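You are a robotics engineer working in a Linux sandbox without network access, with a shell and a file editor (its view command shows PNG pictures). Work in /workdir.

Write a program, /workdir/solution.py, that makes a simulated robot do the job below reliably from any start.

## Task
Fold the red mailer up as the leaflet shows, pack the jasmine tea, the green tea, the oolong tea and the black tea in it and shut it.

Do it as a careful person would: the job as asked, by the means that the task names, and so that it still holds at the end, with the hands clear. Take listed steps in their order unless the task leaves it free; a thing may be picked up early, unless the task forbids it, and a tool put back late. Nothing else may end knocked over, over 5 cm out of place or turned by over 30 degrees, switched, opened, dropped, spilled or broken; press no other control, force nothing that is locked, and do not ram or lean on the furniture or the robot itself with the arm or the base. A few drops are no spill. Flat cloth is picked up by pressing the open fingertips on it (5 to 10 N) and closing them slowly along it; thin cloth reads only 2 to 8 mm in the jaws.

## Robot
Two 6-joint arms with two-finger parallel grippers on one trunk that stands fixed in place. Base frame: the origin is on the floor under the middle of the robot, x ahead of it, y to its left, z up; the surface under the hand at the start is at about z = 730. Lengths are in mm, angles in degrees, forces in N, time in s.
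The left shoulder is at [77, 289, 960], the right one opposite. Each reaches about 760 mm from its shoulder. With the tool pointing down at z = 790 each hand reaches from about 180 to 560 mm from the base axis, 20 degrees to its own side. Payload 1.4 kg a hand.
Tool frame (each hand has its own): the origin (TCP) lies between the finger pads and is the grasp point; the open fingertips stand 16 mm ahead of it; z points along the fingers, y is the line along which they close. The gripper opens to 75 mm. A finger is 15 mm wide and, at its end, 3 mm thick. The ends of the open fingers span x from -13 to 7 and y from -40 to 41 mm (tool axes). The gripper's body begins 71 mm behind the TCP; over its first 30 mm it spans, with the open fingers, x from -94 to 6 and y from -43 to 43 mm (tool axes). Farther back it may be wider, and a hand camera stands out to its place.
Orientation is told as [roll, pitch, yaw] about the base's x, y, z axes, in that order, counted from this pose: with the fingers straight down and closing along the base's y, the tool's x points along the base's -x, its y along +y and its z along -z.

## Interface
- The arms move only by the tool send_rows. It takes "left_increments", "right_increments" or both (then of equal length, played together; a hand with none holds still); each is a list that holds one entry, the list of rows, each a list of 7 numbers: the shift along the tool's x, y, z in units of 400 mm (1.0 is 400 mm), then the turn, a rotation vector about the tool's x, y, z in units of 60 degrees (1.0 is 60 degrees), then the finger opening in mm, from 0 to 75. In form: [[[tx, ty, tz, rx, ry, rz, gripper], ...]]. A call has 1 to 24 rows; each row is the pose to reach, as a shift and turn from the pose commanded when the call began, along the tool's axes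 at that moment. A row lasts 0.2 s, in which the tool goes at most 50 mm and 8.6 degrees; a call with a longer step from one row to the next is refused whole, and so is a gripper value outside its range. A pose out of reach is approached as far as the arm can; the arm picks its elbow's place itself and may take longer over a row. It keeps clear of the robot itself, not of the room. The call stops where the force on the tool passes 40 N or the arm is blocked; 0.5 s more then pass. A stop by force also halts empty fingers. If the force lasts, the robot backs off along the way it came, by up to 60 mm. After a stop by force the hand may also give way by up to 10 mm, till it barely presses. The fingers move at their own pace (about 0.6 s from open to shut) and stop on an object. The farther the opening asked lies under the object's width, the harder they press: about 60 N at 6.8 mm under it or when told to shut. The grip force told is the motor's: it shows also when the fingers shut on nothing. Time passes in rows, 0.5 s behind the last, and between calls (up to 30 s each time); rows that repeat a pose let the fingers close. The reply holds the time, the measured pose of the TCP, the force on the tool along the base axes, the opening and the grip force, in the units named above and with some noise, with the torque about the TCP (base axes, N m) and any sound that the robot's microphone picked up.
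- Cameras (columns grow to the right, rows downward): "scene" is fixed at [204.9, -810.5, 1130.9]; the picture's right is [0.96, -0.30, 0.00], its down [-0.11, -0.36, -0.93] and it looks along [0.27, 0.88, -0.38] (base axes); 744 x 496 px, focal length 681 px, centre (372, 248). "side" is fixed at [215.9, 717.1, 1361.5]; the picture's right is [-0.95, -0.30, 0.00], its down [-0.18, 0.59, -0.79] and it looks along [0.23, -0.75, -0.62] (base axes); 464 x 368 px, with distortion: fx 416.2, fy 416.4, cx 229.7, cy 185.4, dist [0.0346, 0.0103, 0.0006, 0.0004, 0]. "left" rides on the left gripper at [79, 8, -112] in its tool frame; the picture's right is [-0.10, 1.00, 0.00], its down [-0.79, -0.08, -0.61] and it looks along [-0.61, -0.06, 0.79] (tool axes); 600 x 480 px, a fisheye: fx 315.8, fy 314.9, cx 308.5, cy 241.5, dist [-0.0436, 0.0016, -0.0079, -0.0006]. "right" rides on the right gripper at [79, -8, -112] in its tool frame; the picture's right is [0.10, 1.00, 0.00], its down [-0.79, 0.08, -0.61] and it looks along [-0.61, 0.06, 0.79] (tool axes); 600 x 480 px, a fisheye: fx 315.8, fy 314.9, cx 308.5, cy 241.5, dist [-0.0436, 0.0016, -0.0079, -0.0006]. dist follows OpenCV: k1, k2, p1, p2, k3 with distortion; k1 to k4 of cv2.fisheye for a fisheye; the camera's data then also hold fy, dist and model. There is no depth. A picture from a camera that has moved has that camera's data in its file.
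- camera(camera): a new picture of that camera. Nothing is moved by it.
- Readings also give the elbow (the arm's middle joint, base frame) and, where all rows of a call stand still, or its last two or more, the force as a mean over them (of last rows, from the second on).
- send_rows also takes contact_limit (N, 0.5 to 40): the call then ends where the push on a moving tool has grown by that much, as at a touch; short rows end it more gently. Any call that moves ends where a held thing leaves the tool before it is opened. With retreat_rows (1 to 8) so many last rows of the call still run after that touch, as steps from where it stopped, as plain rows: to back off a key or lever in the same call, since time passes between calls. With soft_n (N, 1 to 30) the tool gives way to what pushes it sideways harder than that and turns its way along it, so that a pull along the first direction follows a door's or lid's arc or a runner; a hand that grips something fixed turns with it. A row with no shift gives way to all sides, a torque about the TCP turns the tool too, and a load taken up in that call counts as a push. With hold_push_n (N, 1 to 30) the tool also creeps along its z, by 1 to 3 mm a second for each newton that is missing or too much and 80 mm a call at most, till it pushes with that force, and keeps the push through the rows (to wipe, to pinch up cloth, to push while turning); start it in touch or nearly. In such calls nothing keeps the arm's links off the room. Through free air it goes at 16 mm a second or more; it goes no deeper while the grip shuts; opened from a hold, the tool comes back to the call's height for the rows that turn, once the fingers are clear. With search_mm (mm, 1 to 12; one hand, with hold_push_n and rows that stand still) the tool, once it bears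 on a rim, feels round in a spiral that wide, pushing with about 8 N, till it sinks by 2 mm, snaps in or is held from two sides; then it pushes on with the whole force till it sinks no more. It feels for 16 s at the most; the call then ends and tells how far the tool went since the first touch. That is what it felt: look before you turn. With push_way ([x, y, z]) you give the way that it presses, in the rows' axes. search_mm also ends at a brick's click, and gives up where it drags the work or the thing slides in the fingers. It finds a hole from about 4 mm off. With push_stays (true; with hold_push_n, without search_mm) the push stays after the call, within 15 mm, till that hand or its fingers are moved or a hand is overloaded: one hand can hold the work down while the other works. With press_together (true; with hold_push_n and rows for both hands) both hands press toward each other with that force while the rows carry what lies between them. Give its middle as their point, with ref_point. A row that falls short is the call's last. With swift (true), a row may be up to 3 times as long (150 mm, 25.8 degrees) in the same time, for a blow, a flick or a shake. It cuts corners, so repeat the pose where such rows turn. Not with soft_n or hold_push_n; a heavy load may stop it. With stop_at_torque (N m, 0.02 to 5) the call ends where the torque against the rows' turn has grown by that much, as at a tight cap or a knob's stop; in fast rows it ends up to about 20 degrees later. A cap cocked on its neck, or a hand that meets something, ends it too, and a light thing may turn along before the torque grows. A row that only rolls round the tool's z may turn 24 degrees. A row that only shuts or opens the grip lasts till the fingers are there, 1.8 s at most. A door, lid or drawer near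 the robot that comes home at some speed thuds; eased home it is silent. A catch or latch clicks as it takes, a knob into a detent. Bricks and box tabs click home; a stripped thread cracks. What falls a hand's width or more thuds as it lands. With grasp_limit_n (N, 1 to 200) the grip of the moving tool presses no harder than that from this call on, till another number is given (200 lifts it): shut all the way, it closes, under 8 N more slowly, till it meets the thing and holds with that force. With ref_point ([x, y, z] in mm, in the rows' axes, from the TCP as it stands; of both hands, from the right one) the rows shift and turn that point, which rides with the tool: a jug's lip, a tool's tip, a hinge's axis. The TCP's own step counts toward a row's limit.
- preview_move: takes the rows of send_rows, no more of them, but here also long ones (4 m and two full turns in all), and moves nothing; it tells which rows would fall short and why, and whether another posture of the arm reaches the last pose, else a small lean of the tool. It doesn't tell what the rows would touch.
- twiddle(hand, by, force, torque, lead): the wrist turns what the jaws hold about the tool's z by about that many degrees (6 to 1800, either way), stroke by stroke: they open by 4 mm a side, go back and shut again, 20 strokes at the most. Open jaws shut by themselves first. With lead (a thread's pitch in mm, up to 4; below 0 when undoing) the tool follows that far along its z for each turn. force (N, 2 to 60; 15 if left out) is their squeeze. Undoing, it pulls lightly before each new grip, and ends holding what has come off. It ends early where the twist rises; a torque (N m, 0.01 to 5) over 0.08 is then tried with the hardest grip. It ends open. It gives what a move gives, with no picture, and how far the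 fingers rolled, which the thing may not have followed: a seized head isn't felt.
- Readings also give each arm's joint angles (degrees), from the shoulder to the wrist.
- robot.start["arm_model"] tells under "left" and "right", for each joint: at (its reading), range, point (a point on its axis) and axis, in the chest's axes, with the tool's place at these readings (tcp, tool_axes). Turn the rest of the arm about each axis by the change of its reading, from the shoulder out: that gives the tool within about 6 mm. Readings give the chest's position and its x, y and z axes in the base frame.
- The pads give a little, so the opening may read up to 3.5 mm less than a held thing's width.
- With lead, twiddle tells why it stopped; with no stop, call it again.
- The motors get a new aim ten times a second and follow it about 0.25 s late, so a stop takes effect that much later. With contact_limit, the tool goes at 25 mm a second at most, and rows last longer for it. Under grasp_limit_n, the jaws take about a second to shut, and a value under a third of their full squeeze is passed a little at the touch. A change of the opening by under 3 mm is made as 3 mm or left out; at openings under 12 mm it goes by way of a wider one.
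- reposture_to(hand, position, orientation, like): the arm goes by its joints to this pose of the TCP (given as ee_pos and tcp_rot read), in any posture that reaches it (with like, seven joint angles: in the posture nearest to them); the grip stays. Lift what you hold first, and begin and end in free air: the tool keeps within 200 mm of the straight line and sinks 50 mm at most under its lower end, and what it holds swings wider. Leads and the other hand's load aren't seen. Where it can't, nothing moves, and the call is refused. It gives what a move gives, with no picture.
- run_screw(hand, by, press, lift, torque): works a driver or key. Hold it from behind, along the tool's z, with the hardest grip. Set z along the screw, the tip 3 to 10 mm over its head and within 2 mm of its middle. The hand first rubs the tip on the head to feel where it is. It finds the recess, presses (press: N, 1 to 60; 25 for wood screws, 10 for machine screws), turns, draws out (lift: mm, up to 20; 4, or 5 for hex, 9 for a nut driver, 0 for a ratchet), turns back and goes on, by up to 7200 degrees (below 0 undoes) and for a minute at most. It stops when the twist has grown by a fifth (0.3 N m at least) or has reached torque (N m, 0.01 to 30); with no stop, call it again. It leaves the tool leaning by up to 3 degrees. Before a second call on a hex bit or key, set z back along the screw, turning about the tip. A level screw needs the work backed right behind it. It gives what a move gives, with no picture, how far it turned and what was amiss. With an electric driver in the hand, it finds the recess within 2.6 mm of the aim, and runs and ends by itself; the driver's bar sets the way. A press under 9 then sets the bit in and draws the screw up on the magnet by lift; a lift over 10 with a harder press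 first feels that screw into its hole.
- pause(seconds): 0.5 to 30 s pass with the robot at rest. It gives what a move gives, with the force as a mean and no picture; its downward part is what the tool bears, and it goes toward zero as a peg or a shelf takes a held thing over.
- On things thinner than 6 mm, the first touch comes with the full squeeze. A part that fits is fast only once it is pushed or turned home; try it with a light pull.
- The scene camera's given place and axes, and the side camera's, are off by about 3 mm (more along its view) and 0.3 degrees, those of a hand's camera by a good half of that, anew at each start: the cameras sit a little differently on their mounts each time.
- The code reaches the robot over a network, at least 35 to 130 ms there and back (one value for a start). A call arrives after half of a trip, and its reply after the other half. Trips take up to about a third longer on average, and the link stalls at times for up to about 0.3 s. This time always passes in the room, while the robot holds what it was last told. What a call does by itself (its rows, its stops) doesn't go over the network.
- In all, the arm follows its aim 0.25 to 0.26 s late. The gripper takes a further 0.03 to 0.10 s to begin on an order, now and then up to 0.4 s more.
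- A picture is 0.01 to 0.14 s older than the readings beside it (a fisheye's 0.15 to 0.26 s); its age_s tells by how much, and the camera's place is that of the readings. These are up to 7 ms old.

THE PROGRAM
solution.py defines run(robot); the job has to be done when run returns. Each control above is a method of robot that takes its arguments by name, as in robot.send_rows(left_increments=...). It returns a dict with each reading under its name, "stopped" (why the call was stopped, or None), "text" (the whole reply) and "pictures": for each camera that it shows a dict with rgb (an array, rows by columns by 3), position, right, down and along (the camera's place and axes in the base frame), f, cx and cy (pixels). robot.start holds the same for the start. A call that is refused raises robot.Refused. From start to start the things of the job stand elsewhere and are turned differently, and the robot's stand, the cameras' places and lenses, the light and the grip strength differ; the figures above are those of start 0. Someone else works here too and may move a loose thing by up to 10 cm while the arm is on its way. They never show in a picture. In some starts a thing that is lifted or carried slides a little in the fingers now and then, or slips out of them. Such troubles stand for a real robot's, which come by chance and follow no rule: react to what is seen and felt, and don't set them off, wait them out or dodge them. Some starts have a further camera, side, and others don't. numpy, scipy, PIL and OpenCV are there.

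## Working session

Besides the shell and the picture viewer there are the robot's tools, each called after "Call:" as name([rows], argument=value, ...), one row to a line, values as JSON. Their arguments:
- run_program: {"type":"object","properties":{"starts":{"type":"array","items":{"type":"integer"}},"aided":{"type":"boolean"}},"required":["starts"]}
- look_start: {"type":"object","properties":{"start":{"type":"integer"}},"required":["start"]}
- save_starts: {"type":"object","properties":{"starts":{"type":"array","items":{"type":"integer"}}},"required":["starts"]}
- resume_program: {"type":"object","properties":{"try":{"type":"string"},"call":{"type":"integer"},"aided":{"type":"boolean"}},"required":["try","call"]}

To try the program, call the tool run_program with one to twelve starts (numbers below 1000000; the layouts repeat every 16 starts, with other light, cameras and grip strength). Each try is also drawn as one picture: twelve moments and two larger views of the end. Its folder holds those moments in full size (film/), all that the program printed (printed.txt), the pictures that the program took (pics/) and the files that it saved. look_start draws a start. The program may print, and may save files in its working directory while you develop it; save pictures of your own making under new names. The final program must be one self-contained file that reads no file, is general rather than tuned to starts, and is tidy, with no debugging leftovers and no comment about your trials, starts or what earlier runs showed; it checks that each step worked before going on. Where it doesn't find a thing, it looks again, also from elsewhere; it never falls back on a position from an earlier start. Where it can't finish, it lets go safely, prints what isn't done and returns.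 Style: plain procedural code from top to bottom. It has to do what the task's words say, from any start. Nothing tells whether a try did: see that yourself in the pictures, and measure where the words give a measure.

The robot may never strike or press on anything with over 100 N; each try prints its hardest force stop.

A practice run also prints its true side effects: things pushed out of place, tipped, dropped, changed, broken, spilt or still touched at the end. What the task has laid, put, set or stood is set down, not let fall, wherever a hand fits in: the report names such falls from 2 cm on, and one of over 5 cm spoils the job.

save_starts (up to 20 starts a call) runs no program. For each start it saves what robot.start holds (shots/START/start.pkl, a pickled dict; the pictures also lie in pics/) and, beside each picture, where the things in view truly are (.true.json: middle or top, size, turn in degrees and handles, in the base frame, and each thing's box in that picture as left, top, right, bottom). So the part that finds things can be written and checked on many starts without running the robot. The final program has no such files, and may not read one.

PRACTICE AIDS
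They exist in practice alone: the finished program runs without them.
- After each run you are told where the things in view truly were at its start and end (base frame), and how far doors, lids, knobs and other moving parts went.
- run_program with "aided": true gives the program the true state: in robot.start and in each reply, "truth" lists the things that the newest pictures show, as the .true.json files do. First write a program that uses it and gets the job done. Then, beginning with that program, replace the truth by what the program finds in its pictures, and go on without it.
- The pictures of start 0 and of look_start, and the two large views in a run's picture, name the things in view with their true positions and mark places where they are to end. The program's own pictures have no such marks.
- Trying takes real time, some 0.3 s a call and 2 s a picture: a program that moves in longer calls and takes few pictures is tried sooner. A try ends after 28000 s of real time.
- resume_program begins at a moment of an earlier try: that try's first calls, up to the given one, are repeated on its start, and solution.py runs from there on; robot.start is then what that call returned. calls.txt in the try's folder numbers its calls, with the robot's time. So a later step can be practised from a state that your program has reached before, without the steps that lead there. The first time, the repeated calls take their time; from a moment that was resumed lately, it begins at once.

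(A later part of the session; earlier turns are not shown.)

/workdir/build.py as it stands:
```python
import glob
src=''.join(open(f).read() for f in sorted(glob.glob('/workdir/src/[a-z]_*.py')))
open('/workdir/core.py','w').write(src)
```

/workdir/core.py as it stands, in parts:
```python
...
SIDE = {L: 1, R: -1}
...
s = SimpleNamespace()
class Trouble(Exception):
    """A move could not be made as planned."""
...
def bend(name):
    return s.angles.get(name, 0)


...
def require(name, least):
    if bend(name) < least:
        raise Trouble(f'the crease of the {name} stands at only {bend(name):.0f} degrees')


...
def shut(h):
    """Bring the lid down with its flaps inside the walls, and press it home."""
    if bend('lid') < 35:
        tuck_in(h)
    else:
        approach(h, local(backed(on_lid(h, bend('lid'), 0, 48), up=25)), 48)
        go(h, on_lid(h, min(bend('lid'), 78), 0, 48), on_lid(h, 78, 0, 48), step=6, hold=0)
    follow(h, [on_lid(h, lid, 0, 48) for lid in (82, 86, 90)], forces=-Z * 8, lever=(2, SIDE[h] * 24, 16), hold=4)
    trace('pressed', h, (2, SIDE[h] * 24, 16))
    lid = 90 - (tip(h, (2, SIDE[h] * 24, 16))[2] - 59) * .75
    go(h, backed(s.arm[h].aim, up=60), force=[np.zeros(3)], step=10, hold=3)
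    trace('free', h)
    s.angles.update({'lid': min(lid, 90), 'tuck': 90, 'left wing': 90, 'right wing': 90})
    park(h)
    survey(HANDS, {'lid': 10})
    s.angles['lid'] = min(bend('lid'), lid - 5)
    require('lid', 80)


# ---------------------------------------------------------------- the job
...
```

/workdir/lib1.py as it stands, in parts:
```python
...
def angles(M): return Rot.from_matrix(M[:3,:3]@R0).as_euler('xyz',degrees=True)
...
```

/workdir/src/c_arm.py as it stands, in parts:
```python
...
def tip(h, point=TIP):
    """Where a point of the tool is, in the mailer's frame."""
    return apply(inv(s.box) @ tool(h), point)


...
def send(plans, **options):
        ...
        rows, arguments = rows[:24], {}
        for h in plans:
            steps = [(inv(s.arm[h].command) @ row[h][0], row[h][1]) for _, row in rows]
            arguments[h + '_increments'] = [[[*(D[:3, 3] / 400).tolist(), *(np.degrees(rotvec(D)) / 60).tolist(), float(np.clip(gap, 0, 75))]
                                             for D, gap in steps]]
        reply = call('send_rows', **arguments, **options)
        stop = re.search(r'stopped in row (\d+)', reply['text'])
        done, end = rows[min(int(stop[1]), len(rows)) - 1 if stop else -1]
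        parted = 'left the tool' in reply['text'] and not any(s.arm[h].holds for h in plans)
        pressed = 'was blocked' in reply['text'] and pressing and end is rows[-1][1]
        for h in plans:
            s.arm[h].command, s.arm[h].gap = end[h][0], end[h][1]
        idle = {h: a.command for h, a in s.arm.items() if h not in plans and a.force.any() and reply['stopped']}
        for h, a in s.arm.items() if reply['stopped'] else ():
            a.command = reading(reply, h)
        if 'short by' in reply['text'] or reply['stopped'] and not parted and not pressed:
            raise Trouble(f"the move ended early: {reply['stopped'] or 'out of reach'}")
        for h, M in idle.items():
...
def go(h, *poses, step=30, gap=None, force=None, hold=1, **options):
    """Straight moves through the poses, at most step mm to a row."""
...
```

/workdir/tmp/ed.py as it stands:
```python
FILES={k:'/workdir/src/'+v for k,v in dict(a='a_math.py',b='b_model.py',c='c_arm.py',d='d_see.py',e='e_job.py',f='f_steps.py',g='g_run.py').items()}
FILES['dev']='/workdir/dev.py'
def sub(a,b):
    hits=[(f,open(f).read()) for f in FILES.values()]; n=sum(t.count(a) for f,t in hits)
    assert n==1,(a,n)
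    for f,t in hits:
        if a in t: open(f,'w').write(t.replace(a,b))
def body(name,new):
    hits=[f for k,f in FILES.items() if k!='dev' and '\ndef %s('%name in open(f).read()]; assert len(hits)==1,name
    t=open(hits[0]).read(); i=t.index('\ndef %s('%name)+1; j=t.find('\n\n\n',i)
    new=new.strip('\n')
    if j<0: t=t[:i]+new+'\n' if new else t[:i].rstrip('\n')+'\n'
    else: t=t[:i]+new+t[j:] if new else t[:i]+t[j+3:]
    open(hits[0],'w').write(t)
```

```bash
cd /workdir; cat src/d_see.py
```

```text
# ---------------------------------------------------------------- seeing

def lens(picture, slope):
    """Distance from the picture's centre, in focal lengths, of a ray at this angle from the axis."""
    k = picture.get('dist')
    if picture.get('model') == 'fisheye':
        t = slope ** 2
        return slope * (1 + t * (k[0] + t * (k[1] + t * (k[2] + t * k[3]))))
    r = np.tan(np.minimum(slope, 1.2))
    return r if k is None else r * (1 + r ** 2 * (k[0] + r ** 2 * (k[1] + r ** 2 * k[4])))


def project(picture, camera, points):
    q = (points - camera[:3, 3]) @ camera[:3, :3]
    r = np.hypot(q[..., 0], q[..., 1]) + 1e-9
    scale = lens(picture, np.minimum(np.arctan2(r, q[..., 2]), 1.5)) / r
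    return q[..., :2] * scale[..., None] * [picture['f'], picture.get('fy', picture['f'])] + [picture['cx'], picture['cy']]


def sample(image, pixels, outside=0):
    pixels = np.clip(pixels, -50, 2000).astype(np.float32)
    return cv2.remap(image, pixels[..., 0], pixels[..., 1], cv2.INTER_LINEAR, borderValue=outside)


def in_view(picture, pixels):
    height, width = picture['rgb'].shape[:2]
    inside = (pixels > 6).all(-1) & (pixels < [width - 7, height - 7]).all(-1)
    return inside & ((norm(pixels - [picture['cx'], picture['cy']], axis=-1) < 290) | (picture.get('model') != 'fisheye'))


def hidden(eye, points, balls, margin):
    """Which of the points the balls hide from the eye."""
    ray = points - eye
    length = norm(ray, axis=1)[:, None]
    centre = balls[:, :3] - eye
    along = ray / length @ centre.T
    near = norm(centre, axis=1)
    size = balls[:, 3] * 1.3 + margin + near * .02
    return ((near > size + 25) & (along > 0) & (along < length + balls[:, 3]) & (near ** 2 - along ** 2 < size ** 2)).any(1)


def snap(name, picture=None):
    """A picture with its camera's true pose, its redness, and the balls of the arms that may hide things."""
    picture = picture or call('camera', camera=name)['pictures'][name]
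    rgb = picture['rgb'].astype(np.float32)
    red, green = rgb[..., 0], rgb[..., 1]
    camera = tool(name) @ s.arm[name].mount if name in HANDS else s.fixed[name]
    return SimpleNamespace(name=name, picture=picture, camera=camera, rgb=rgb, strength=red - 1.2 * green,
                           red=np.clip(((red - green) / (red + green + 8) - .2) / .22, 0, 1),
                           balls=np.vstack([part(h) for h in HANDS for part in (balls_now, upper_arm)]))


def runs(eye, rays, folds, panels):
    """How far each ray runs (in lengths of itself) till it meets each of these panels; all in the mailer's frame."""
    origin = (eye - folds[panels, None, :3, 3]) @ folds[panels, :3, :3]
    way = rays @ folds[panels, :3, :3]
    run = (1 - origin[..., 2]) / np.where(np.abs(way[..., 2]) < 1e-9, 1e-9, way[..., 2])
    i, j = (np.clip(origin[..., k] + way[..., k] * run + 450.5, 0, 899).astype(int) for k in (0, 1))
    return np.where((LABEL[i, j] == panels[:, None]) & (run > 0), run, np.inf)


def cast(eye, rays, folds):
    return runs(eye, rays, folds, np.arange(len(folds))).min(0)


def fan(view, box, radius):
    """Rays of a view, some 6 mm apart at the mailer: their origin, direction, redness and colour."""
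    picture, eye = view.picture, view.camera[:3, 3]
    middle = apply(box, [20, 0, 50]) - eye
    step = int(np.clip(6.5 * picture['f'] / norm(middle), 3, 9))
    rows, columns = (i[step // 2::step, step // 2::step].ravel() for i in np.indices(view.red.shape))
    offset = (np.c_[columns, rows] - [picture['cx'], picture['cy']]) / [picture['f'], picture.get('fy', picture['f'])]
    off, slopes = norm(offset, axis=1) + 1e-9, np.linspace(0, 1.2, 60)
    slope = np.interp(off, lens(picture, slopes), slopes)
    rays = np.c_[offset * (np.sin(slope) / off)[:, None], np.cos(slope)] @ view.camera[:3, :3].T
    red = view.red[rows, columns]
    keep = in_view(picture, np.c_[columns, rows]) & (norm(np.cross(rays, middle), axis=1) < radius)
    keep[keep] = (red[keep] > .8) | ~hidden(eye, eye + rays[keep] * (norm(middle) + 100), view.balls, 2)
    colour = np.log(cv2.GaussianBlur(view.rgb, (0, 0), 1)[rows, columns, 0] + 12)
    return np.c_[np.tile(eye, (len(rays), 1)), rays, red, colour][keep]


def scan_mailer(views, box, angles, unsure, span):
    """A coarse search far and wide for the place and crease angles that make the panels cover the red, each in an even shade."""
    fans = [fan(v, box, 290 + span) for v in views]
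    data = np.vstack(fans)
    red, shade, every = data[:, 6], data[:, 7], np.arange(len(NAMES))
    source = np.repeat(np.arange(len(views)) * len(NAMES), [len(f) for f in fans])

    def cost(panel, depth):
        on = np.isfinite(depth)
        group, weight, here = (source + panel)[on], red[on], shade[on]
        trust = weight
        for _ in range(2):
            mean = np.bincount(group, trust * here) / (np.bincount(group, trust) + 1e-9)
            odd = 1 - np.exp(-((here - mean[group]) / .16) ** 2)
            trust = weight * (1.02 - odd)
        return red[~on].sum() + (1 - weight + .5 * weight * odd).sum()

    def hits(place, folds, panels):
        run = runs(apply(inv(place), data[:, :3]), data[:, 3:6] @ place[:3, :3], folds, panels)
        return panels[run.argmin(0)], run.min(0)

    def best_place(starts, steps):
        folds = folded(bent)

        def placed(M):
            return cost(*hits(M, folds, every)) + min(60, np.sum(np.divide(apart(box, M), (5, 2)) ** 2) * 3), M

        least, place = min(map(placed, starts), key=lambda pair: pair[0])
        for step in steps:
            moves = [rigid(g * step * d) for d in (X, Y) for g in (-1, 1)] + [rigid(0, turn(Z, g * step / 3)) for g in (-1, 1)]
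            for _ in range(8):
                value, M = min((placed(place @ move) for move in moves), key=lambda pair: pair[0])
                if value >= least:
                    break
                least, place = value, M
        return place

    bent, shifts = dict(angles), np.arange(-span, span + 1, 40)
    place = best_place([box @ rigid([x, y, 0], turn(Z, yaw)) for x in shifts for y in shifts for yaw in shifts[::3] / 5], (24, 12, 4))
    for name in [*sorted(unsure, key=unsure.get, reverse=True), *(n for n in unsure if unsure[n] > 3)]:
        moving = np.array([k for k, n in enumerate(NAMES) if name in lineage(n)])
        panel, depth = hits(place, folded(bent), np.setdiff1d(every, moving))
        sizes = (4, 8, 13, *range(20, 200, 9)) if unsure[name] > 3 else range(14, 200, 12)
        low, high = -50 if 'ear' in name else -30 if 'wing' in name else -8, 150 if 'inner' in name else 106
        changes = np.array([0] + [g * k for k in sizes for g in (-1, 1) if low < angles.get(name, 0) + g * k < high])
        costs = []
        for change in changes:
            own, near = hits(place, folded({**bent, name: angles.get(name, 0) + change}), moving)
            costs.append(cost(np.where(near < depth, own, panel), np.minimum(near, depth)))
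        best = np.argmin(costs + np.minimum((changes / unsure[name]) ** 2 * 2, 120 / unsure[name]))
        bent[name] = angles.get(name, 0) + changes[best]
    return best_place([place], (12, 4)), bent


def rim_in(folds, panel, points):
    return np.einsum('nij,nj->ni', folds[panel, :3, :3], points) + folds[panel, :3, 3]


def visible_rims(view, camera, box, folds):
    """The rim points that this view should show, as outlines against the background or as cut edges before other card."""
    local = inv(box) @ camera
    eye, axes = local[:3, 3], folds[RIM_PANEL, :3, :3]
    place = rim_in(folds, RIM_PANEL, RIM_POINT)
    ray = place - eye
    depth = norm(ray, axis=1)[:, None]
    outward = np.einsum('nij,nj->ni', axes, RIM_NORMAL)
    across = np.cross(ray, np.cross(outward, axes[:, :, 2]))
    across /= norm(across, axis=1)[:, None] + 1e-9
    across *= np.where((across * outward).sum(1) < 0, -1, 1)[:, None] * depth / view.picture['f']
    facing = -(ray * axes[:, :, 2]).sum(1) / depth[:, 0]
    behind = np.minimum(cast(eye, ray + 4 * across, folds), cast(eye, ray + 8 * across, folds))
    seen = (cast(eye, ray, folds) > 1 - 3 / depth[:, 0]) & in_view(view.picture, project(view.picture, local, place))
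    seen &= ~hidden(camera[:3, 3], apply(box, place), view.balls, 2)
    outline = seen & np.isinf(behind) & np.isfinite(cast(eye, ray - 4 * across, folds))
    ridge = seen & ~outline & RIM_CUT & (behind > 1 + 8 / depth[:, 0]) & (-(ray * outward).sum(1) > .4 * depth[:, 0])
    ridge &= depth[:, 0] < 1.1 * view.picture['f']
    k = np.flatnonzero(outline | ridge)
    points = RIM_POINT[k] + (np.sign(facing[k]) * outline[k])[:, None] * Z
    pixels = project(view.picture, local, rim_in(folds, RIM_PANEL[k], points))
    along = project(view.picture, local, place[k] + np.cross(outward, axes[:, :, 2])[k]) - project(view.picture, local, place[k])
    normal = along[:, ::-1] * [1, -1] / (norm(along, axis=1)[:, None] + 1e-9)
    normal *= np.sign(((project(view.picture, local, place[k] + across[k]) - project(view.picture, local, place[k])) * normal).sum(1))[:, None]
    return SimpleNamespace(panel=RIM_PANEL[k], points=points, pixels=pixels, normal=normal, ridge=ridge[k],
                           spacing=np.minimum(1, norm(along, axis=1)))


def match_rims(view, rims, reach):
    """Search up to reach pixels across each rim for where it really is."""
    steps = np.arange(-reach - 3, reach + 3.1, .5)
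    across = rims.pixels[:, None] + rims.normal[:, None] * steps[None, :, None]
    red, strength = sample(view.red, across), sample(view.strength, across)
    inside, outside = strength[:, :-12], strength[:, 12:]
    drop = (strength[:, 4:-8] - strength[:, 8:-4]) / (np.abs(inside) + 10) * red[:, :-12] * (1 - np.minimum(red[:, 10:-2], red[:, 12:]))
    dip = (np.minimum(inside, outside) - strength[:, 6:-6]) / (np.abs(inside + outside) / 2 + 10) * red[:, :-12] * red[:, 12:]
    score = np.where(rims.ridge[:, None], dip, drop)
    best = (score * np.exp(-.5 * (steps[6:-6] / reach) ** 2)).argmax(1)
    rows = np.arange(len(best))
    near = np.clip(best[:, None] + np.arange(-2, 3), 0, score.shape[1] - 1)
    weight = np.maximum(score[rows[:, None], near], 0) ** 2 + 1e-9
    rims.found = score[rows, best] > .14
    rims.target = rims.pixels + rims.normal * ((steps[6:-6][near] * weight).sum(1) / weight.sum(1))[:, None]


def fit_mailer(views, box, angles, place_sd, angle_sd, camera_sd, reaches):
    """Fit the mailer's place, the named crease angles and a small error of each camera to the rims in the pictures."""
    names = list(angle_sd)
    sd = np.r_[place_sd, [angle_sd[n] for n in names], np.tile(np.repeat(camera_sd, 3) * np.repeat([1, np.pi / 180], 3), len(views))]
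    shared = 3 + len(names)

    def state(x):
        x = x * sd
        return (rigid([x[0], x[1], 0]) @ box @ rigid([0, 0, 0], turn(Z, x[2])),
                {**angles, **{n: angles.get(n, 0) + d for n, d in zip(names, x[3:])}},
                [v.camera @ twist(x[shared + 6 * i:shared + 6 * i + 6]) for i, v in enumerate(views)])

    def misses(x):
        place, bent, cameras = state(x)
        folds = folded(bent)
        return np.concatenate([((project(v.picture, inv(place) @ c, rim_in(folds, r.panel, r.points)) - r.target) * r.normal).sum(1)
                               for v, c, r in zip(views, cameras, rims)])

    x = np.zeros(len(sd))
    for reach in reaches:
        place, bent, cameras = state(x)
        rims = [visible_rims(v, c, place, folded(bent)) for v, c in zip(views, cameras)]
        scale = np.concatenate([np.full(len(r.panel), reach if v.name in HANDS else max(3, reach / 2)) for v, r in zip(views, rims)])
        if len(scale) < 10:
            return SimpleNamespace(box=box, angles=angles, cameras=cameras, quality=0, count=0, cov=np.diag(sd ** 2), sd=angle_sd, agree={})
        for v, r in zip(views, rims):
            r.found, r.target = np.zeros(0, bool), np.zeros((0, 2))
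            if len(r.panel):
                match_rims(v, r, reach if v.name in HANDS else max(3, reach // 2))
        found, spacing, panel = (np.concatenate([getattr(r, key) for r in rims]) for key in ('found', 'spacing', 'panel'))
        e = misses(x)
        J = np.stack([(misses(x + d) - e) / 1e-3 for d in np.eye(len(x)) * 1e-3], 1)
        change = np.zeros(len(x))
        for _ in range(6):
            left = e + J @ change
            weight = found * spacing / ((scale / 3) ** 2 + left ** 2) / 2
            H = J.T @ (J * weight[:, None]) + np.eye(len(x))
            change = -np.linalg.solve(H, J.T @ (weight * e) + x)
        x = x + change
    place, bent, cameras = state(x)
    good = found & (np.abs(misses(x)) < 2)
    cov = inv(H) * np.outer(sd, sd)
    return SimpleNamespace(box=place, angles=bent, cameras=cameras, quality=good.mean(), count=good.sum(), cov=cov,
                           sd={n: cov[3 + i, 3 + i] ** .5 for i, n in enumerate(names)},
                           agree={n: (good[panel == k].sum(), (panel == k).sum()) for k, n in enumerate(NAMES)})


def top_view(view, image, corner, shape, step):
    """An image of a view laid out on a level grid that begins at corner; NaN where the view does not show it."""
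    grid = corner + step * np.stack([*np.indices(shape), np.zeros(shape)], -1)
    pixels = project(view.picture, view.camera, grid)
    out = sample(image, pixels)
    coarse = grid[::3, ::3]
    covered = hidden(view.camera[:3, 3], coarse.reshape(-1, 3), view.balls, 4).reshape(coarse.shape[:2])
    out[~in_view(view.picture, pixels) | covered.repeat(3, 0).repeat(3, 1)[:shape[0], :shape[1]]] = np.nan
    return out


def find_blank(views):
    """The place of the flat blank that explains most of the red in the views, and the share of it that is seen."""
    votes = np.array([top_view(v, v.red * 2 - 1, (0, -720, s.table), (240, 360), 4) for v in views])
    votes = (np.nansum(votes, 0) / np.maximum(1, np.isfinite(votes).sum(0))).astype(np.float32)
    shape = (LABEL < 255) - .7 * ((LABEL == 255) & (FAR.min(0) < 24))
    best = (-1, None)
    for angle in range(0, 360, 4):
        offsets = np.stack(np.meshgrid(*[np.arange(-80, 81.) * 4] * 2, indexing='ij'), -1) @ turn(Z, angle)[:2, :2]
        i = np.clip(offsets + 450.5, 0, 899).astype(int)
        score = cv2.filter2D(votes, -1, shape[i[..., 0], i[..., 1]].astype(np.float32), borderType=cv2.BORDER_CONSTANT)[45:165]
        row, column = np.unravel_index(score.argmax(), score.shape)
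        if score.max() > best[0]:
            best = (score.max(), on_table((row + 45) * 4, column * 4 - 720, angle))
    return best[1], best[0] * 16 / np.abs(shape).sum()


def tint(rgb):
    """Red and blue against green, and brightness, as logarithms."""
    r, g, b = np.moveaxis(np.log(rgb + 6), -1, 0)
    return np.stack([r - g, b - g, g], -1)


def tea_likeness(view, name):
    """For each pixel, how much it looks like the top of that tea, how much like the table, and 1.
    The black tea is told from a deep shadow by its light print."""
    rgb = cv2.GaussianBlur(view.rgb, (0, 0), .8)
    plain = colour = tint(rgb)
    wood = top_view(view, colour, (250, -320, s.table), (55, 100), 8).reshape(-1, 3)
    wood = wood[(wood[:, 0] - wood[:, 1] > .2) & (wood[:, 0] > 0) & (wood[:, 0] < .45) & (wood[:, 2] > 3.9)]
    wood = np.median(wood, 0) if len(wood) > 30 else (.17, -.31, 4.8)

    def like(image, mean, spread):
        return np.exp(-.5 * (((np.maximum(image - wood, -1.3) - mean) / spread) ** 2).sum(-1))

    printed = 1
    if name == 'black tea':
        size = int(5 * view.picture['f'] / (view.camera[2, 3] - s.table)) + 1
        plain = tint(cv2.morphologyEx(rgb, cv2.MORPH_OPEN, np.ones((size, size))))
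        printed = np.clip(cv2.GaussianBlur(colour[..., 2] - plain[..., 2], (0, 0), size * .6) / .06, .15, 1)
    tea = like(plain, *TEA_TINT[name])
    ground = np.minimum(1, 2 * like(colour, (.03, -.04, -.15), (.06, .09, .55)))
    return np.dstack([printed * tea / (tea + like(plain, *TABLE_TINT) + .04), ground, np.ones_like(tea)]).astype(np.float32)


def match_tea(name, views, middle, span, step, yaws):
    """The best place for a tea within span of middle (a point under it), and how well it fits there, from 0 to 1:
    its top is to look like the tea, and a ring round it like something else, outside the box like the table."""
    pad, half = int(90 / step), np.array(span) // step
    corner = middle + [*(-(pad + half) * step), TEA[2]]
    maps = [cv2.split(np.nan_to_num(top_view(v, tea_likeness(v, name), corner, 2 * (pad + half) + 1, step))) for v in views]
    best = (-9, None)
    for yaw in yaws:
        outline = (TEA[:2] / 2 * [(1, 1), (-1, 1), (-1, -1), (1, -1)]) @ turn(Z, yaw)[:2, :2].T
        sums = 0
        for view, (tea, ground, seen) in zip(views, maps):
            toward = view.camera[:3, 3] - middle
            top, whole = np.zeros((2, 2 * pad + 1, 2 * pad + 1), np.uint8)
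            for mask, points in ((top, outline), (whole, np.vstack([outline, outline + toward[:2] * TEA[2] / toward[2]]))):
                cv2.fillConvexPoly(mask, cv2.convexHull(np.int32((points[:, ::-1] / step + pad) * 16)), 1, shift=4)
            ring = (cv2.distanceTransform(1 - whole, cv2.DIST_L2, 3) * step < 13) & (whole == 0)
            sums = sums + np.array([cv2.matchTemplate(image, np.float32(mask / mask.sum()), cv2.TM_CCORR)
                                    for image, mask in ((tea, top), (seen, top), (tea, ring), (ground, ring), (seen, ring))])
        on_top, top_seen, in_ring, ground, ring_seen = sums
        score = on_top / (top_seen + .15) - in_ring / (ring_seen + .05)
        if not in_box(rigid(middle)):
            score *= np.minimum(1, .3 + 1.1 * ground / (ring_seen + .1))
        i = np.unravel_index(score.argmax(), score.shape)
        if score[i] > best[0]:
            best = (score[i], rigid(middle + step * np.array([*(i - half), 0]), turn(Z, yaw)))
    return best[1], best[0]


def find_tea(name, views, middle, span):
    place, _ = match_tea(name, views, np.array(middle, float), span, 4, range(0, 180, 15))
    return match_tea(name, views, place[:3, 3], (12, 12), 1, heading(place) + np.arange(-16, 17, 2))


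def sight(name):
    """Measure where a camera is over the flat blank, for the calibration."""
    view = snap(name)
    known = sum(seen[0] == name for seen in s.sightings) > 1 or name not in HANDS
    fit = fit_mailer([view], s.box, {}, (.01, .01, .01), {}, (10, 4), (16, 10, 6, 4, 3) if known else (44, 36, 28, 20, 14, 10, 6, 4, 3))
    if fit.quality < .7 or fit.count < 70:
        return False
    noise = np.diag(np.repeat([.6, .003], 3) ** 2) + fit.cov[3:, 3:]
    s.sightings.append((name, s.arm[name].q if name in HANDS else camera_pose(view.picture), inv(s.box) @ fit.cameras[0],
                        inv(np.linalg.cholesky(noise))))
    return True


def calibrate():
    """Joint offsets, base and camera mount of each arm, the fixed cameras and the blank's place, from all sightings."""
    sd = np.r_[[.035] * 6, [2] * 3, [.007] * 3, [1.5] * 3, [.003] * 3]

    def model(h, x):
        a, x = s.arm[h], x * sd
        foot = rigid(a.read.points[0])
        return corrected(a.read, x[:6], foot @ twist(x[6:12]) @ inv(foot)), a.told_mount @ twist(x[12:])

    def place(x):
        return rigid(x[36:39]) @ s.box @ rigid([0, 0, 0], turn(Z, x[39]))

    def errors(x):
        models = {L: model(L, x[:18]), R: model(R, x[18:36])}
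        out = [x[:36], x[36:] / 20]
        for name, where, seen, whiten in s.sightings:
            told = forward(models[name][0], where)[0] @ models[name][1] if name in HANDS else where
            D = inv(place(x) @ seen) @ told
            e = np.r_[D[:3, 3], rotvec(D)]
            out.append(whiten @ e if name in HANDS else e / [4, 4, 8, .007, .007, .007])
        return np.concatenate(out)

    x = least_squares(errors, np.zeros(40), loss='soft_l1', f_scale=2, ftol=1e-4).x
    s.box = place(x)
    s.table = s.box[2, 3]
    for h, part in zip(HANDS, (x[:18], x[18:36])):
        a = s.arm[h]
        a.true, a.mount = model(h, part)
        a.aim = forward(a.true, a.aim_q)[0]
    for name, _, seen, _ in s.sightings:
        if name not in HANDS:
            s.fixed[name] = s.box @ seen
    return np.abs(errors(x)[40:]).max()
```

```bash
cd /workdir; cat runs/11[0-6]_start*/log.txt | grep "^  !" | sed -E 's/^  ! [0-9]+ //; s/[0-9]+(\.[0-9]+)?/N/g' | cut -c1-200 | sort | uniq -c | sort -rn | head -30; grep -h "pressed\|^free" runs/116_start*/log.txt | cut -c1-200
```

```text
    204 stops so far: N, the hardest at N N
    146 stops so far: N
     34 stopped in row N (left hand): the held thing left the tool; the commanded pose is now the measured one
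     32 heard: click, click
     28 stopped in row N (left hand): the arm was blocked; the commanded pose is now the measured one
     18 stopped in row N (right hand): the held thing left the tool; the commanded pose is now the measured one
      8 stopped in row N (left hand): the force on the tool passed its limit at N N (the readings are from after the stop); the commanded pose is now the measured one
      4 stopped in row N (right hand): the arm was blocked; the commanded pose is now the measured one
      4 stopped in row N (left hand): the arm was blocked (hand on something outside); the commanded pose is now the measured one
      4 left hand out of reach, approached as far as the arm can: row N (row N: the arm would meet the robot's body; short by N mm and N degrees)
      3 stopped in row N (right hand): the force on the tool passed its limit at N N (the readings are from after the stop); the commanded pose is now the measured one
      3 stopped in row N (right hand): the arm was blocked (hand on something outside); the commanded pose is now the measured one
      1 stopped (right hand): the held thing left the tool; the commanded pose is now the measured one
pressed l [-15.4  -0.4  56.1] g 47.9 0.4 F [5.1, -3.6, 12.0]  T 405 -1 -6  rfe=90 ri=95 rt=84 lt=87 front=89 back=91 lw=95 lid=91 tuck=92 rw=92
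free l [-43.    2.2 119.4] g 47.9 0.0 F [0.8, -0.6, -3.7]  T 405 -1 -6  rfe=90 ri=95 rt=84 lt=87 li=92 front=89 lw=95 lid=91 tuck=89 rw=92
pressed l [-14.5  -2.2  56.5] g 48.6 0.5 F [1.7, -1.5, 11.0]  T 414 3 -8  lt=92 li=87 front=89 back=91 lw=95 rfe=90 rt=83 rw=89 lid=91 tuck=92
free l [-45.3   2.5 118.3] g 48.6 0.0 F [0.6, 0.6, -3.4]  T 414 3 -8  lo=90 lt=92 li=87 front=89 lw=95 rfe=90 rt=83 rw=89 lid=91 tuck=89
pressed l [-34.2   4.6  33.4] g 47.8 0.1 F [1.0, -1.0, 2.3]  T 473 -37 -8  lfe=90 lo=90 lt=92 li=87 front=90 back=90 lw=95 ri=96 rt=83 ro=90 rw=88 lid=57 tuck=85
free l [-48.9   0.1 117.8] g 47.8 0.2 F [0.6, 1.0, -3.0]  T 473 -37 -8  lfe=90 lo=90 lt=92 li=87 front=90 back=90 lw=95 ri=96 rt=83 ro=90 rw=88 lid=57 tuck=85
pressed l [-17.1  -0.2  55.2] g 48.4 0.2 F [2.7, -1.5, 10.7]  T 414 -5 -7  lt=82 li=97 rfe=90 rt=82 ri=97 front=89 lw=93 lid=91 tuck=90 rw=91
free l [-45.6   3.5 118.5] g 48.4 0.2 F [0.2, 0.3, -4.6]  T 414 -5 -7  lt=82 li=97 rfe=90 rt=82 ri=97 front=89 lw=93 lid=91 tuck=89 rw=91
pressed l [-13.5  -0.7  56.7] g 47.9 0.8 F [2.3, -0.8, 11.0]  T 392 -3 -6  rt=86 ri=93 rfe=90 front=89 back=91 rw=91 lid=91 lt=88 lw=95 tuck=91
free l [-44.    4.9 118.8] g 47.9 0.0 F [0.6, 0.4, -2.9]  T 392 -3 -6  rt=86 rfe=90 front=89 rw=91 lid=91 lo=90 li=91 lt=88 lw=95 tuck=89
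pressed l [-16.1  -1.1  56.5] g 48.2 0.2 F [0.9, -0.6, 11.0]  T 405 -9 -8  front=89 rfe=90 lt=88 li=92 rt=86 back=91 lw=95 lid=91 rw=90 tuck=92
free l [-44.9   2.8 118.8] g 48.2 0.0 F [0.1, 0.6, -2.6]  T 405 -9 -8  front=89 rfe=90 lo=90 lt=88 li=92 rt=86 lw=95 lid=91 rw=90 tuck=89
pressed l [-14.8  -0.4  56.8] g 47.9 0.4 F [4.2, -3.4, 11.2]  T 399 -2 -6  rfe=90 rt=84 front=89 ri=96 back=91 rw=92 lt=81 lw=95 lid=91 tuck=92
free l [-44.    3.5 118.1] g 47.9 0.0 F [0.2, 0.9, -3.8]  T 399 -2 -6  rfe=90 rt=84 front=89 ri=96 rw=92 li=98 lt=81 lw=95 lid=91 tuck=89
pressed l [-14.3  -3.3  55.4] g 48.5 0.8 F [2.8, -0.6, 11.5]  T 403 5 -8  tuck=91 lw=94 lid=91 back=91 rw=89 lt=89 li=91 rt=86 front=89 rfe=90
free l [-46.2   2.7 116.8] g 48.3 0.0 F [0.7, 0.0, -3.8]  T 403 5 -8  tuck=89 lw=94 lid=91 rw=89 lo=90 lt=89 li=91 rt=86 front=89 rfe=90
pressed l [-13.3  -2.2  56.2] g 47.9 0.4 F [1.6, -0.5, 9.8]  T 405 -3 -7  rt=86 rfe=90 front=89 li=91 lt=88 back=91 rw=92 lw=94 lid=91 tuck=91
free l [-43.3   4.3 118.8] g 47.7 0.1 F [0.4, 1.1, -2.3]  T 405 -3 -7  rt=86 rfe=90 front=89 li=91 lt=88 lo=90 rw=92 lw=94 lid=91 tuck=89
pressed l [-16.8   0.3  55.2] g 48.6 0.6 F [4.4, -1.8, 11.7]  T 401 -13 -8  rt=87 rfe=90 front=89 rw=89 lid=91 li=93 lt=86 lo=90 lw=95 tuck=91
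free l [-44.1   2.5 120. ] g 48.3 0.0 F [0.9, -0.5, -3.1]  T 401 -13 -8  rt=87 rfe=90 front=89 rw=89 lid=91 li=93 lt=86 lo=90 lw=95 tuck=89
pressed l [-33.7   6.6  33.8] g 47.9 0.0 F [0.8, -0.4, 2.5]  T 401 -13 -8  rt=86 ri=93 ro=90 front=90 back=91 rw=89 lfe=90 lid=90 li=93 lt=86 lo=90 lw=95 tuck=89
free l [-48.5  -0.4 117.8] g 47.9 0.0 F [0.1, -0.6, -2.2]  T 401 -13 -8  rt=86 ri=93 ro=90 front=90 back=91 rw=89 lfe=90 lid=90 li=93 lt=86 lo=90 lw=95 tuck=89
```

```bash
cd /workdir/tmp; cat > e1.py <<'EOF'
from ed import *
sub("""        parted = 'left the tool' in reply['text'] and not any(s.arm[h].holds for h in plans)
""","""        parted = any(f'({h} hand): the held thing left' in reply['text'] and not a.holds for h, a in s.arm.items())
""")
sub("""    for _ in range(8):
        go(h, s.arm[h].aim, gap=[12], hold=1)
        go(h, s.arm[h].aim, gap=[7], hold=1)""","""    for gap in (7, 7, 7.4) * 3:
        go(h, s.arm[h].aim, gap=[12], hold=1)
        go(h, s.arm[h].aim, gap=[gap], hold=1)""")
sub("""    lid = 90 - (tip(h, (2, SIDE[h] * 24, 16))[2] - 59) * .75
""","""    height = tip(h, (2, SIDE[h] * 24, 16))[2]
""")
sub("""'lid': min(lid, 90), 'tuck'""","""'lid': min(90, 134 - .75 * height), 'tuck'""")
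sub("""    s.angles['lid'] = min(bend('lid'), lid - 5)
    require('lid', 80)""","""    require('lid', 80)
    if height > 63:
        raise Trouble('the lid does not go all the way down')""")
EOF
python e1.py; cd ..; python build.py; python -c "import core"; cat solution.py; mkdir -p old/v117; cp src/*.py old/v117/
```

```text
import sys; sys.path.insert(0,'/workdir')
from exp import *
def run(robot): s.keep=1; whole(robot)
```

Call:
run_program(starts=[28,29,30,31,32,33,34,35,36,37,38,39], aided=true)

```text
start 28: the program ran to its end; ended at 1263 s after 824 calls; force stops 0; side effects: none; picture: runs/117_start28/film.png
truly, at the start (base frame, mm): red mailer middle [406.0, -111.0, 731.0], turned -77.0 degrees; jasmine tea middle [410.0, 177.0, 740.0], turned 101.0 degrees; red mailer inside top [409.0, -110.0, 732.0], turned -77.0 degrees; green tea middle [447.0, -388.0, 740.0], turned 134.0 degrees; oolong tea middle [583.0, 250.0, 740.0], turned -154.0 degrees; black tea middle [623.0, -278.0, 740.0], turned -139.0 degrees; red mailer left inner wall middle [364.0, 69.0, 731.0], turned to 0.0 degrees (shut 90.0, open 0.0); red mailer left wall top middle [371.0, 39.0, 731.0], turned to 0.0 degrees (shut 90.0, open 0.0); red mailer left outer wall middle [378.0, 7.0, 731.0], turned to -0.0 degrees (shut 90.0, open 0.0); red mailer left front ear middle [298.0, -19.0, 731.0], turned to -0.0 degrees (shut 90.0, open 0.0); red mailer left back ear middle [462.0, 19.0, 731.0], turned to 0.0 degrees (shut 90.0, open 0.0); red mailer front wall middle [323.0, -130.0, 731.0], turned to 0.0 degrees (shut 90.0, open 0.0); red mailer left lid wing middle [549.0, 28.0, 731.0], turned to 0.0 degrees (shut 90.0, open 0.0); red mailer back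 wall middle [489.0, -92.0, 731.0], turned to -0.0 degrees (shut 90.0, open 0.0); red mailer right front ear middle [349.0, -241.0, 731.0], turned to -0.0 degrees (shut 90.0, open 0.0); red mailer lid middle [571.0, -73.0, 731.0], turned to -0.0 degrees (shut 90.0, open 0.0)
truly, at the end (base frame, mm): red mailer right wall top middle [406.0, -93.0, 790.0], turned to 87.2 degrees (shut 90.0, open 0.0); red mailer left wall top middle [428.0, 84.0, 790.0], turned to 88.6 degrees (shut 90.0, open 0.0); red mailer right outer wall middle [406.0, -96.0, 761.0], turned to 89.5 degrees (shut 90.0, open 0.0); red mailer right lid wing middle [407.0, -86.0, 766.0], turned to 91.1 degrees (shut 90.0, open 0.0); red mailer right inner wall middle [406.0, -90.0, 761.0], turned to 92.1 degrees (shut 90.0, open 0.0); red mailer left outer wall middle [429.0, 87.0, 761.0], turned to 89.5 degrees (shut 90.0, open 0.0); red mailer left lid wing middle [427.0, 75.0, 766.0], turned to 94.3 degrees (shut 90.0, open 0.0); red mailer left inner wall middle [428.0, 81.0, 761.0], turned to 90.7 degrees (shut 90.0, open 0.0); red mailer lid middle [417.0, -5.0, 788.0], turned to 91.0 degrees (shut 90.0, open 0.0); red mailer front wall middle [361.0, 2.0, 760.0], turned to 89.2 degrees (shut 90.0, open 0.0); red mailer tuck flap middle [363.0, 2.0, 759.0], turned to 88.9 degrees (shut 90.0, open 0.0)
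truly, parts that move: red mailer left inner wall turns from 90 (shut) to 0 (open) degrees: 0 at the start, 0 to 144.1 on the way, 90.7 at the end; red mailer left wall top turns from 90 (shut) to 0 (open) degrees: 0 at the start, -5.6 to 91.1 on the way, 88.6 at the end; red mailer left outer wall turns from 90 (shut) to 0 (open) degrees: -0 at the start, -2 to 90.5 on the way, 89.5 at the end; red mailer left front ear turns from 90 (shut) to 0 (open) degrees: -0 at the start, -48.6 to 163.1 on the way, 89.5 at the end; red mailer left back ear turns from 90 (shut) to 0 (open) degrees: 0 at the start, -1.1 to 163.8 on the way, 89.5 at the end; red mailer front wall turns from 90 (shut) to 0 (open) degrees: 0 at the start, 0 to 159 on the way, 89.2 at the end; red mailer left lid wing turns from 90 (shut) to 0 (open) degrees: 0 at the start, -3.7 to 172 on the way, 94.3 at the end; red mailer back wall turns from 90 (shut) to 0 (open) degrees: -0 at the start, -0.4 to 91.3 on the way, 91.3 at the end
192 TROUBLE the left hand has lost the left wing [('raise_back', 1584), ('regrip', 1223)]
282 TROUBLE the crease of the front stands at only 11 degrees [('raise_front', 1598), ('wrench', 1086), ('require', 1040)]
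The mailer is folded, packed and shut.

start 29: the program ran to its end; ended at 1043 s after 721 calls; force stops 1, the hardest at 40 N; side effects: none; picture: runs/117_start29/film.png
truly, at the start (base frame, mm): red mailer middle [429.0, 10.0, 731.0], turned -112.0 degrees; jasmine tea middle [649.0, 160.0, 740.0], turned 169.0 degrees; red mailer inside top [433.0, 9.0, 732.0], turned -112.0 degrees; green tea middle [516.0, -367.0, 740.0], turned 104.0 degrees; oolong tea middle [552.0, 320.0, 740.0], turned -130.0 degrees; black tea middle [412.0, -253.0, 740.0], turned 44.0 degrees; red mailer right front ear middle [309.0, -64.0, 731.0], turned to -0.0 degrees (shut 90.0, open 0.0); red mailer left front ear middle [394.0, 147.0, 731.0], turned to -0.0 degrees (shut 90.0, open 0.0); red mailer right wall top middle [372.0, -132.0, 731.0], turned to 0.0 degrees (shut 90.0, open 0.0); red mailer right inner wall middle [360.0, -161.0, 731.0], turned to 0.0 degrees (shut 90.0, open 0.0); red mailer right outer wall middle [384.0, -102.0, 731.0], turned to -0.0 degrees (shut 90.0, open 0.0); red mailer front wall middle [350.0, 42.0, 731.0], turned to 0.0 degrees (shut 90.0, open 0.0); red mailer left outer wall middle [475.0, 123.0, 731.0], turned to -0.0 degrees (shut 90.0, open 0.0); red mailer right back ear middle [465.0, -127.0, 731.0], turned to 0.0 degrees (shut 90.0, open 0.0); red mailer left wall top middle [486.0, 153.0, 731.0], turned to 0.0 degrees (shut 90.0, open 0.0); red mailer left inner wall middle [498.0, 182.0, 731.0], turned to 0.0 degrees (shut 90.0, open 0.0)
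truly, at the end (base frame, mm): red mailer left wall top middle [399.0, 92.0, 790.0], turned to 88.4 degrees (shut 90.0, open 0.0); red mailer right wall top middle [378.0, -86.0, 790.0], turned to 86.0 degrees (shut 90.0, open 0.0); red mailer left outer wall middle [400.0, 95.0, 761.0], turned to 89.5 degrees (shut 90.0, open 0.0); red mailer right outer wall middle [377.0, -89.0, 761.0], turned to 89.5 degrees (shut 90.0, open 0.0); red mailer left lid wing middle [398.0, 83.0, 766.0], turned to 95.0 degrees (shut 90.0, open 0.0); red mailer right lid wing middle [378.0, -79.0, 766.0], turned to 89.0 degrees (shut 90.0, open 0.0); red mailer left inner wall middle [399.0, 89.0, 761.0], turned to 90.9 degrees (shut 90.0, open 0.0); red mailer right inner wall middle [378.0, -82.0, 761.0], turned to 93.3 degrees (shut 90.0, open 0.0); red mailer lid middle [388.0, 3.0, 788.0], turned to 91.0 degrees (shut 90.0, open 0.0); red mailer front wall middle [332.0, 10.0, 760.0], turned to 89.1 degrees (shut 90.0, open 0.0); red mailer tuck flap middle [335.0, 10.0, 759.0], turned to 88.7 degrees (shut 90.0, open 0.0); red mailer back wall middle [444.0, -4.0, 761.0], turned to 91.3 degrees (shut 90.0, open 0.0)
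truly, parts that move: red mailer right front ear turns from 90 (shut) to 0 (open) degrees: -0 at the start, -57.3 to 166.5 on the way, 89.5 at the end; red mailer left front ear turns from 90 (shut) to 0 (open) degrees: -0 at the start, -57.3 to 166.6 on the way, 89.5 at the end; red mailer right wall top turns from 90 (shut) to 0 (open) degrees: 0 at the start, -2.2 to 90.4 on the way, 86 at the end; red mailer right inner wall turns from 90 (shut) to 0 (open) degrees: 0 at the start, 0 to 132 on the way, 93.3 at the end; red mailer right outer wall turns from 90 (shut) to 0 (open) degrees: -0 at the start, -1.7 to 90.4 on the way, 89.5 at the end; red mailer front wall turns from 90 (shut) to 0 (open) degrees: 0 at the start, 0 to 161.7 on the way, 89.1 at the end; red mailer left outer wall turns from 90 (shut) to 0 (open) degrees: -0 at the start, -2 to 90.5 on the way, 89.5 at the end; red mailer right back ear turns from 90 (shut) to 0 (open) degrees: 0 at the start, -6.4 to 171.7 on the way, 89.5 at the end
The mailer is folded, packed and shut.

start 30: the program ran to its end; ended at 1200 s after 816 calls; force stops 1, the hardest at 41 N; side effects: none; picture: runs/117_start30/film.png
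truly, at the start (base frame, mm): red mailer middle [336.0, -97.0, 731.0], turned -118.0 degrees; jasmine tea middle [309.0, 151.0, 740.0], turned 2.0 degrees; red mailer inside top [340.0, -99.0, 732.0], turned -118.0 degrees; green tea middle [289.0, -415.0, 740.0], turned 135.0 degrees; oolong tea middle [525.0, 167.0, 740.0], turned 132.0 degrees; black tea middle [527.0, -395.0, 740.0], turned 7.0 degrees; red mailer left front ear middle [315.0, 43.0, 731.0], turned to -0.0 degrees (shut 90.0, open 0.0); red mailer front wall middle [261.0, -58.0, 731.0], turned to 0.0 degrees (shut 90.0, open 0.0); red mailer left outer wall middle [393.0, 10.0, 731.0], turned to -0.0 degrees (shut 90.0, open 0.0); red mailer left wall top middle [408.0, 39.0, 731.0], turned to 0.0 degrees (shut 90.0, open 0.0); red mailer left inner wall middle [423.0, 66.0, 731.0], turned to 0.0 degrees (shut 90.0, open 0.0); red mailer right back ear middle [358.0, -237.0, 731.0], turned to 0.0 degrees (shut 90.0, open 0.0); red mailer right wall top middle [265.0, -233.0, 731.0], turned to 0.0 degrees (shut 90.0, open 0.0); red mailer right outer wall middle [280.0, -205.0, 731.0], turned to -0.0 degrees (shut 90.0, open 0.0); red mailer right inner wall middle [250.0, -261.0, 731.0], turned to 0.0 degrees (shut 90.0, open 0.0); red mailer right front ear middle [209.0, -159.0, 731.0], turned to -0.0 degrees (shut 90.0, open 0.0)
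truly, at the end (base frame, mm): red mailer right wall top middle [389.0, -86.0, 790.0], turned to 86.2 degrees (shut 90.0, open 0.0); red mailer left wall top middle [412.0, 91.0, 790.0], turned to 87.9 degrees (shut 90.0, open 0.0); red mailer right lid wing middle [389.0, -79.0, 767.0], turned to 89.9 degrees (shut 90.0, open 0.0); red mailer right outer wall middle [388.0, -89.0, 761.0], turned to 89.5 degrees (shut 90.0, open 0.0); red mailer left lid wing middle [410.0, 83.0, 767.0], turned to 93.9 degrees (shut 90.0, open 0.0); red mailer right inner wall middle [389.0, -83.0, 761.0], turned to 93.0 degrees (shut 90.0, open 0.0); red mailer left outer wall middle [412.0, 94.0, 761.0], turned to 89.5 degrees (shut 90.0, open 0.0); red mailer left inner wall middle [411.0, 88.0, 761.0], turned to 91.4 degrees (shut 90.0, open 0.0); red mailer lid middle [400.0, 2.0, 789.0], turned to 90.0 degrees (shut 90.0, open 0.0); red mailer tuck flap middle [347.0, 9.0, 761.0], turned to 89.6 degrees (shut 90.0, open 0.0); red mailer front wall middle [344.0, 10.0, 760.0], turned to 89.1 degrees (shut 90.0, open 0.0); red mailer back wall middle [456.0, -5.0, 761.0], turned to 91.2 degrees (shut 90.0, open 0.0)
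truly, parts that move: red mailer left front ear turns from 90 (shut) to 0 (open) degrees: -0 at the start, -50.6 to 151.1 on the way, 89.5 at the end; red mailer front wall turns from 90 (shut) to 0 (open) degrees: 0 at the start, 0 to 159.7 on the way, 89.1 at the end; red mailer left outer wall turns from 90 (shut) to 0 (open) degrees: -0 at the start, -9.5 to 90.5 on the way, 89.5 at the end; red mailer left wall top turns from 90 (shut) to 0 (open) degrees: 0 at the start, -1.6 to 90.9 on the way, 87.9 at the end; red mailer left inner wall turns from 90 (shut) to 0 (open) degrees: 0 at the start, 0 to 136.1 on the way, 91.4 at the end; red mailer right back ear turns from 90 (shut) to 0 (open) degrees: 0 at the start, -4.9 to 172 on the way, 89.5 at the end; red mailer right wall top turns from 90 (shut) to 0 (open) degrees: 0 at the start, -2.2 to 90.5 on the way, 86.2 at the end; red mailer right outer wall turns from 90 (shut) to 0 (open) degrees: -0 at the start, -3.2 to 90.5 on the way, 89.5 at the end
264 TROUBLE the crease of the front stands at only 69 degrees [('raise_front', 1620), ('require', 1040)]
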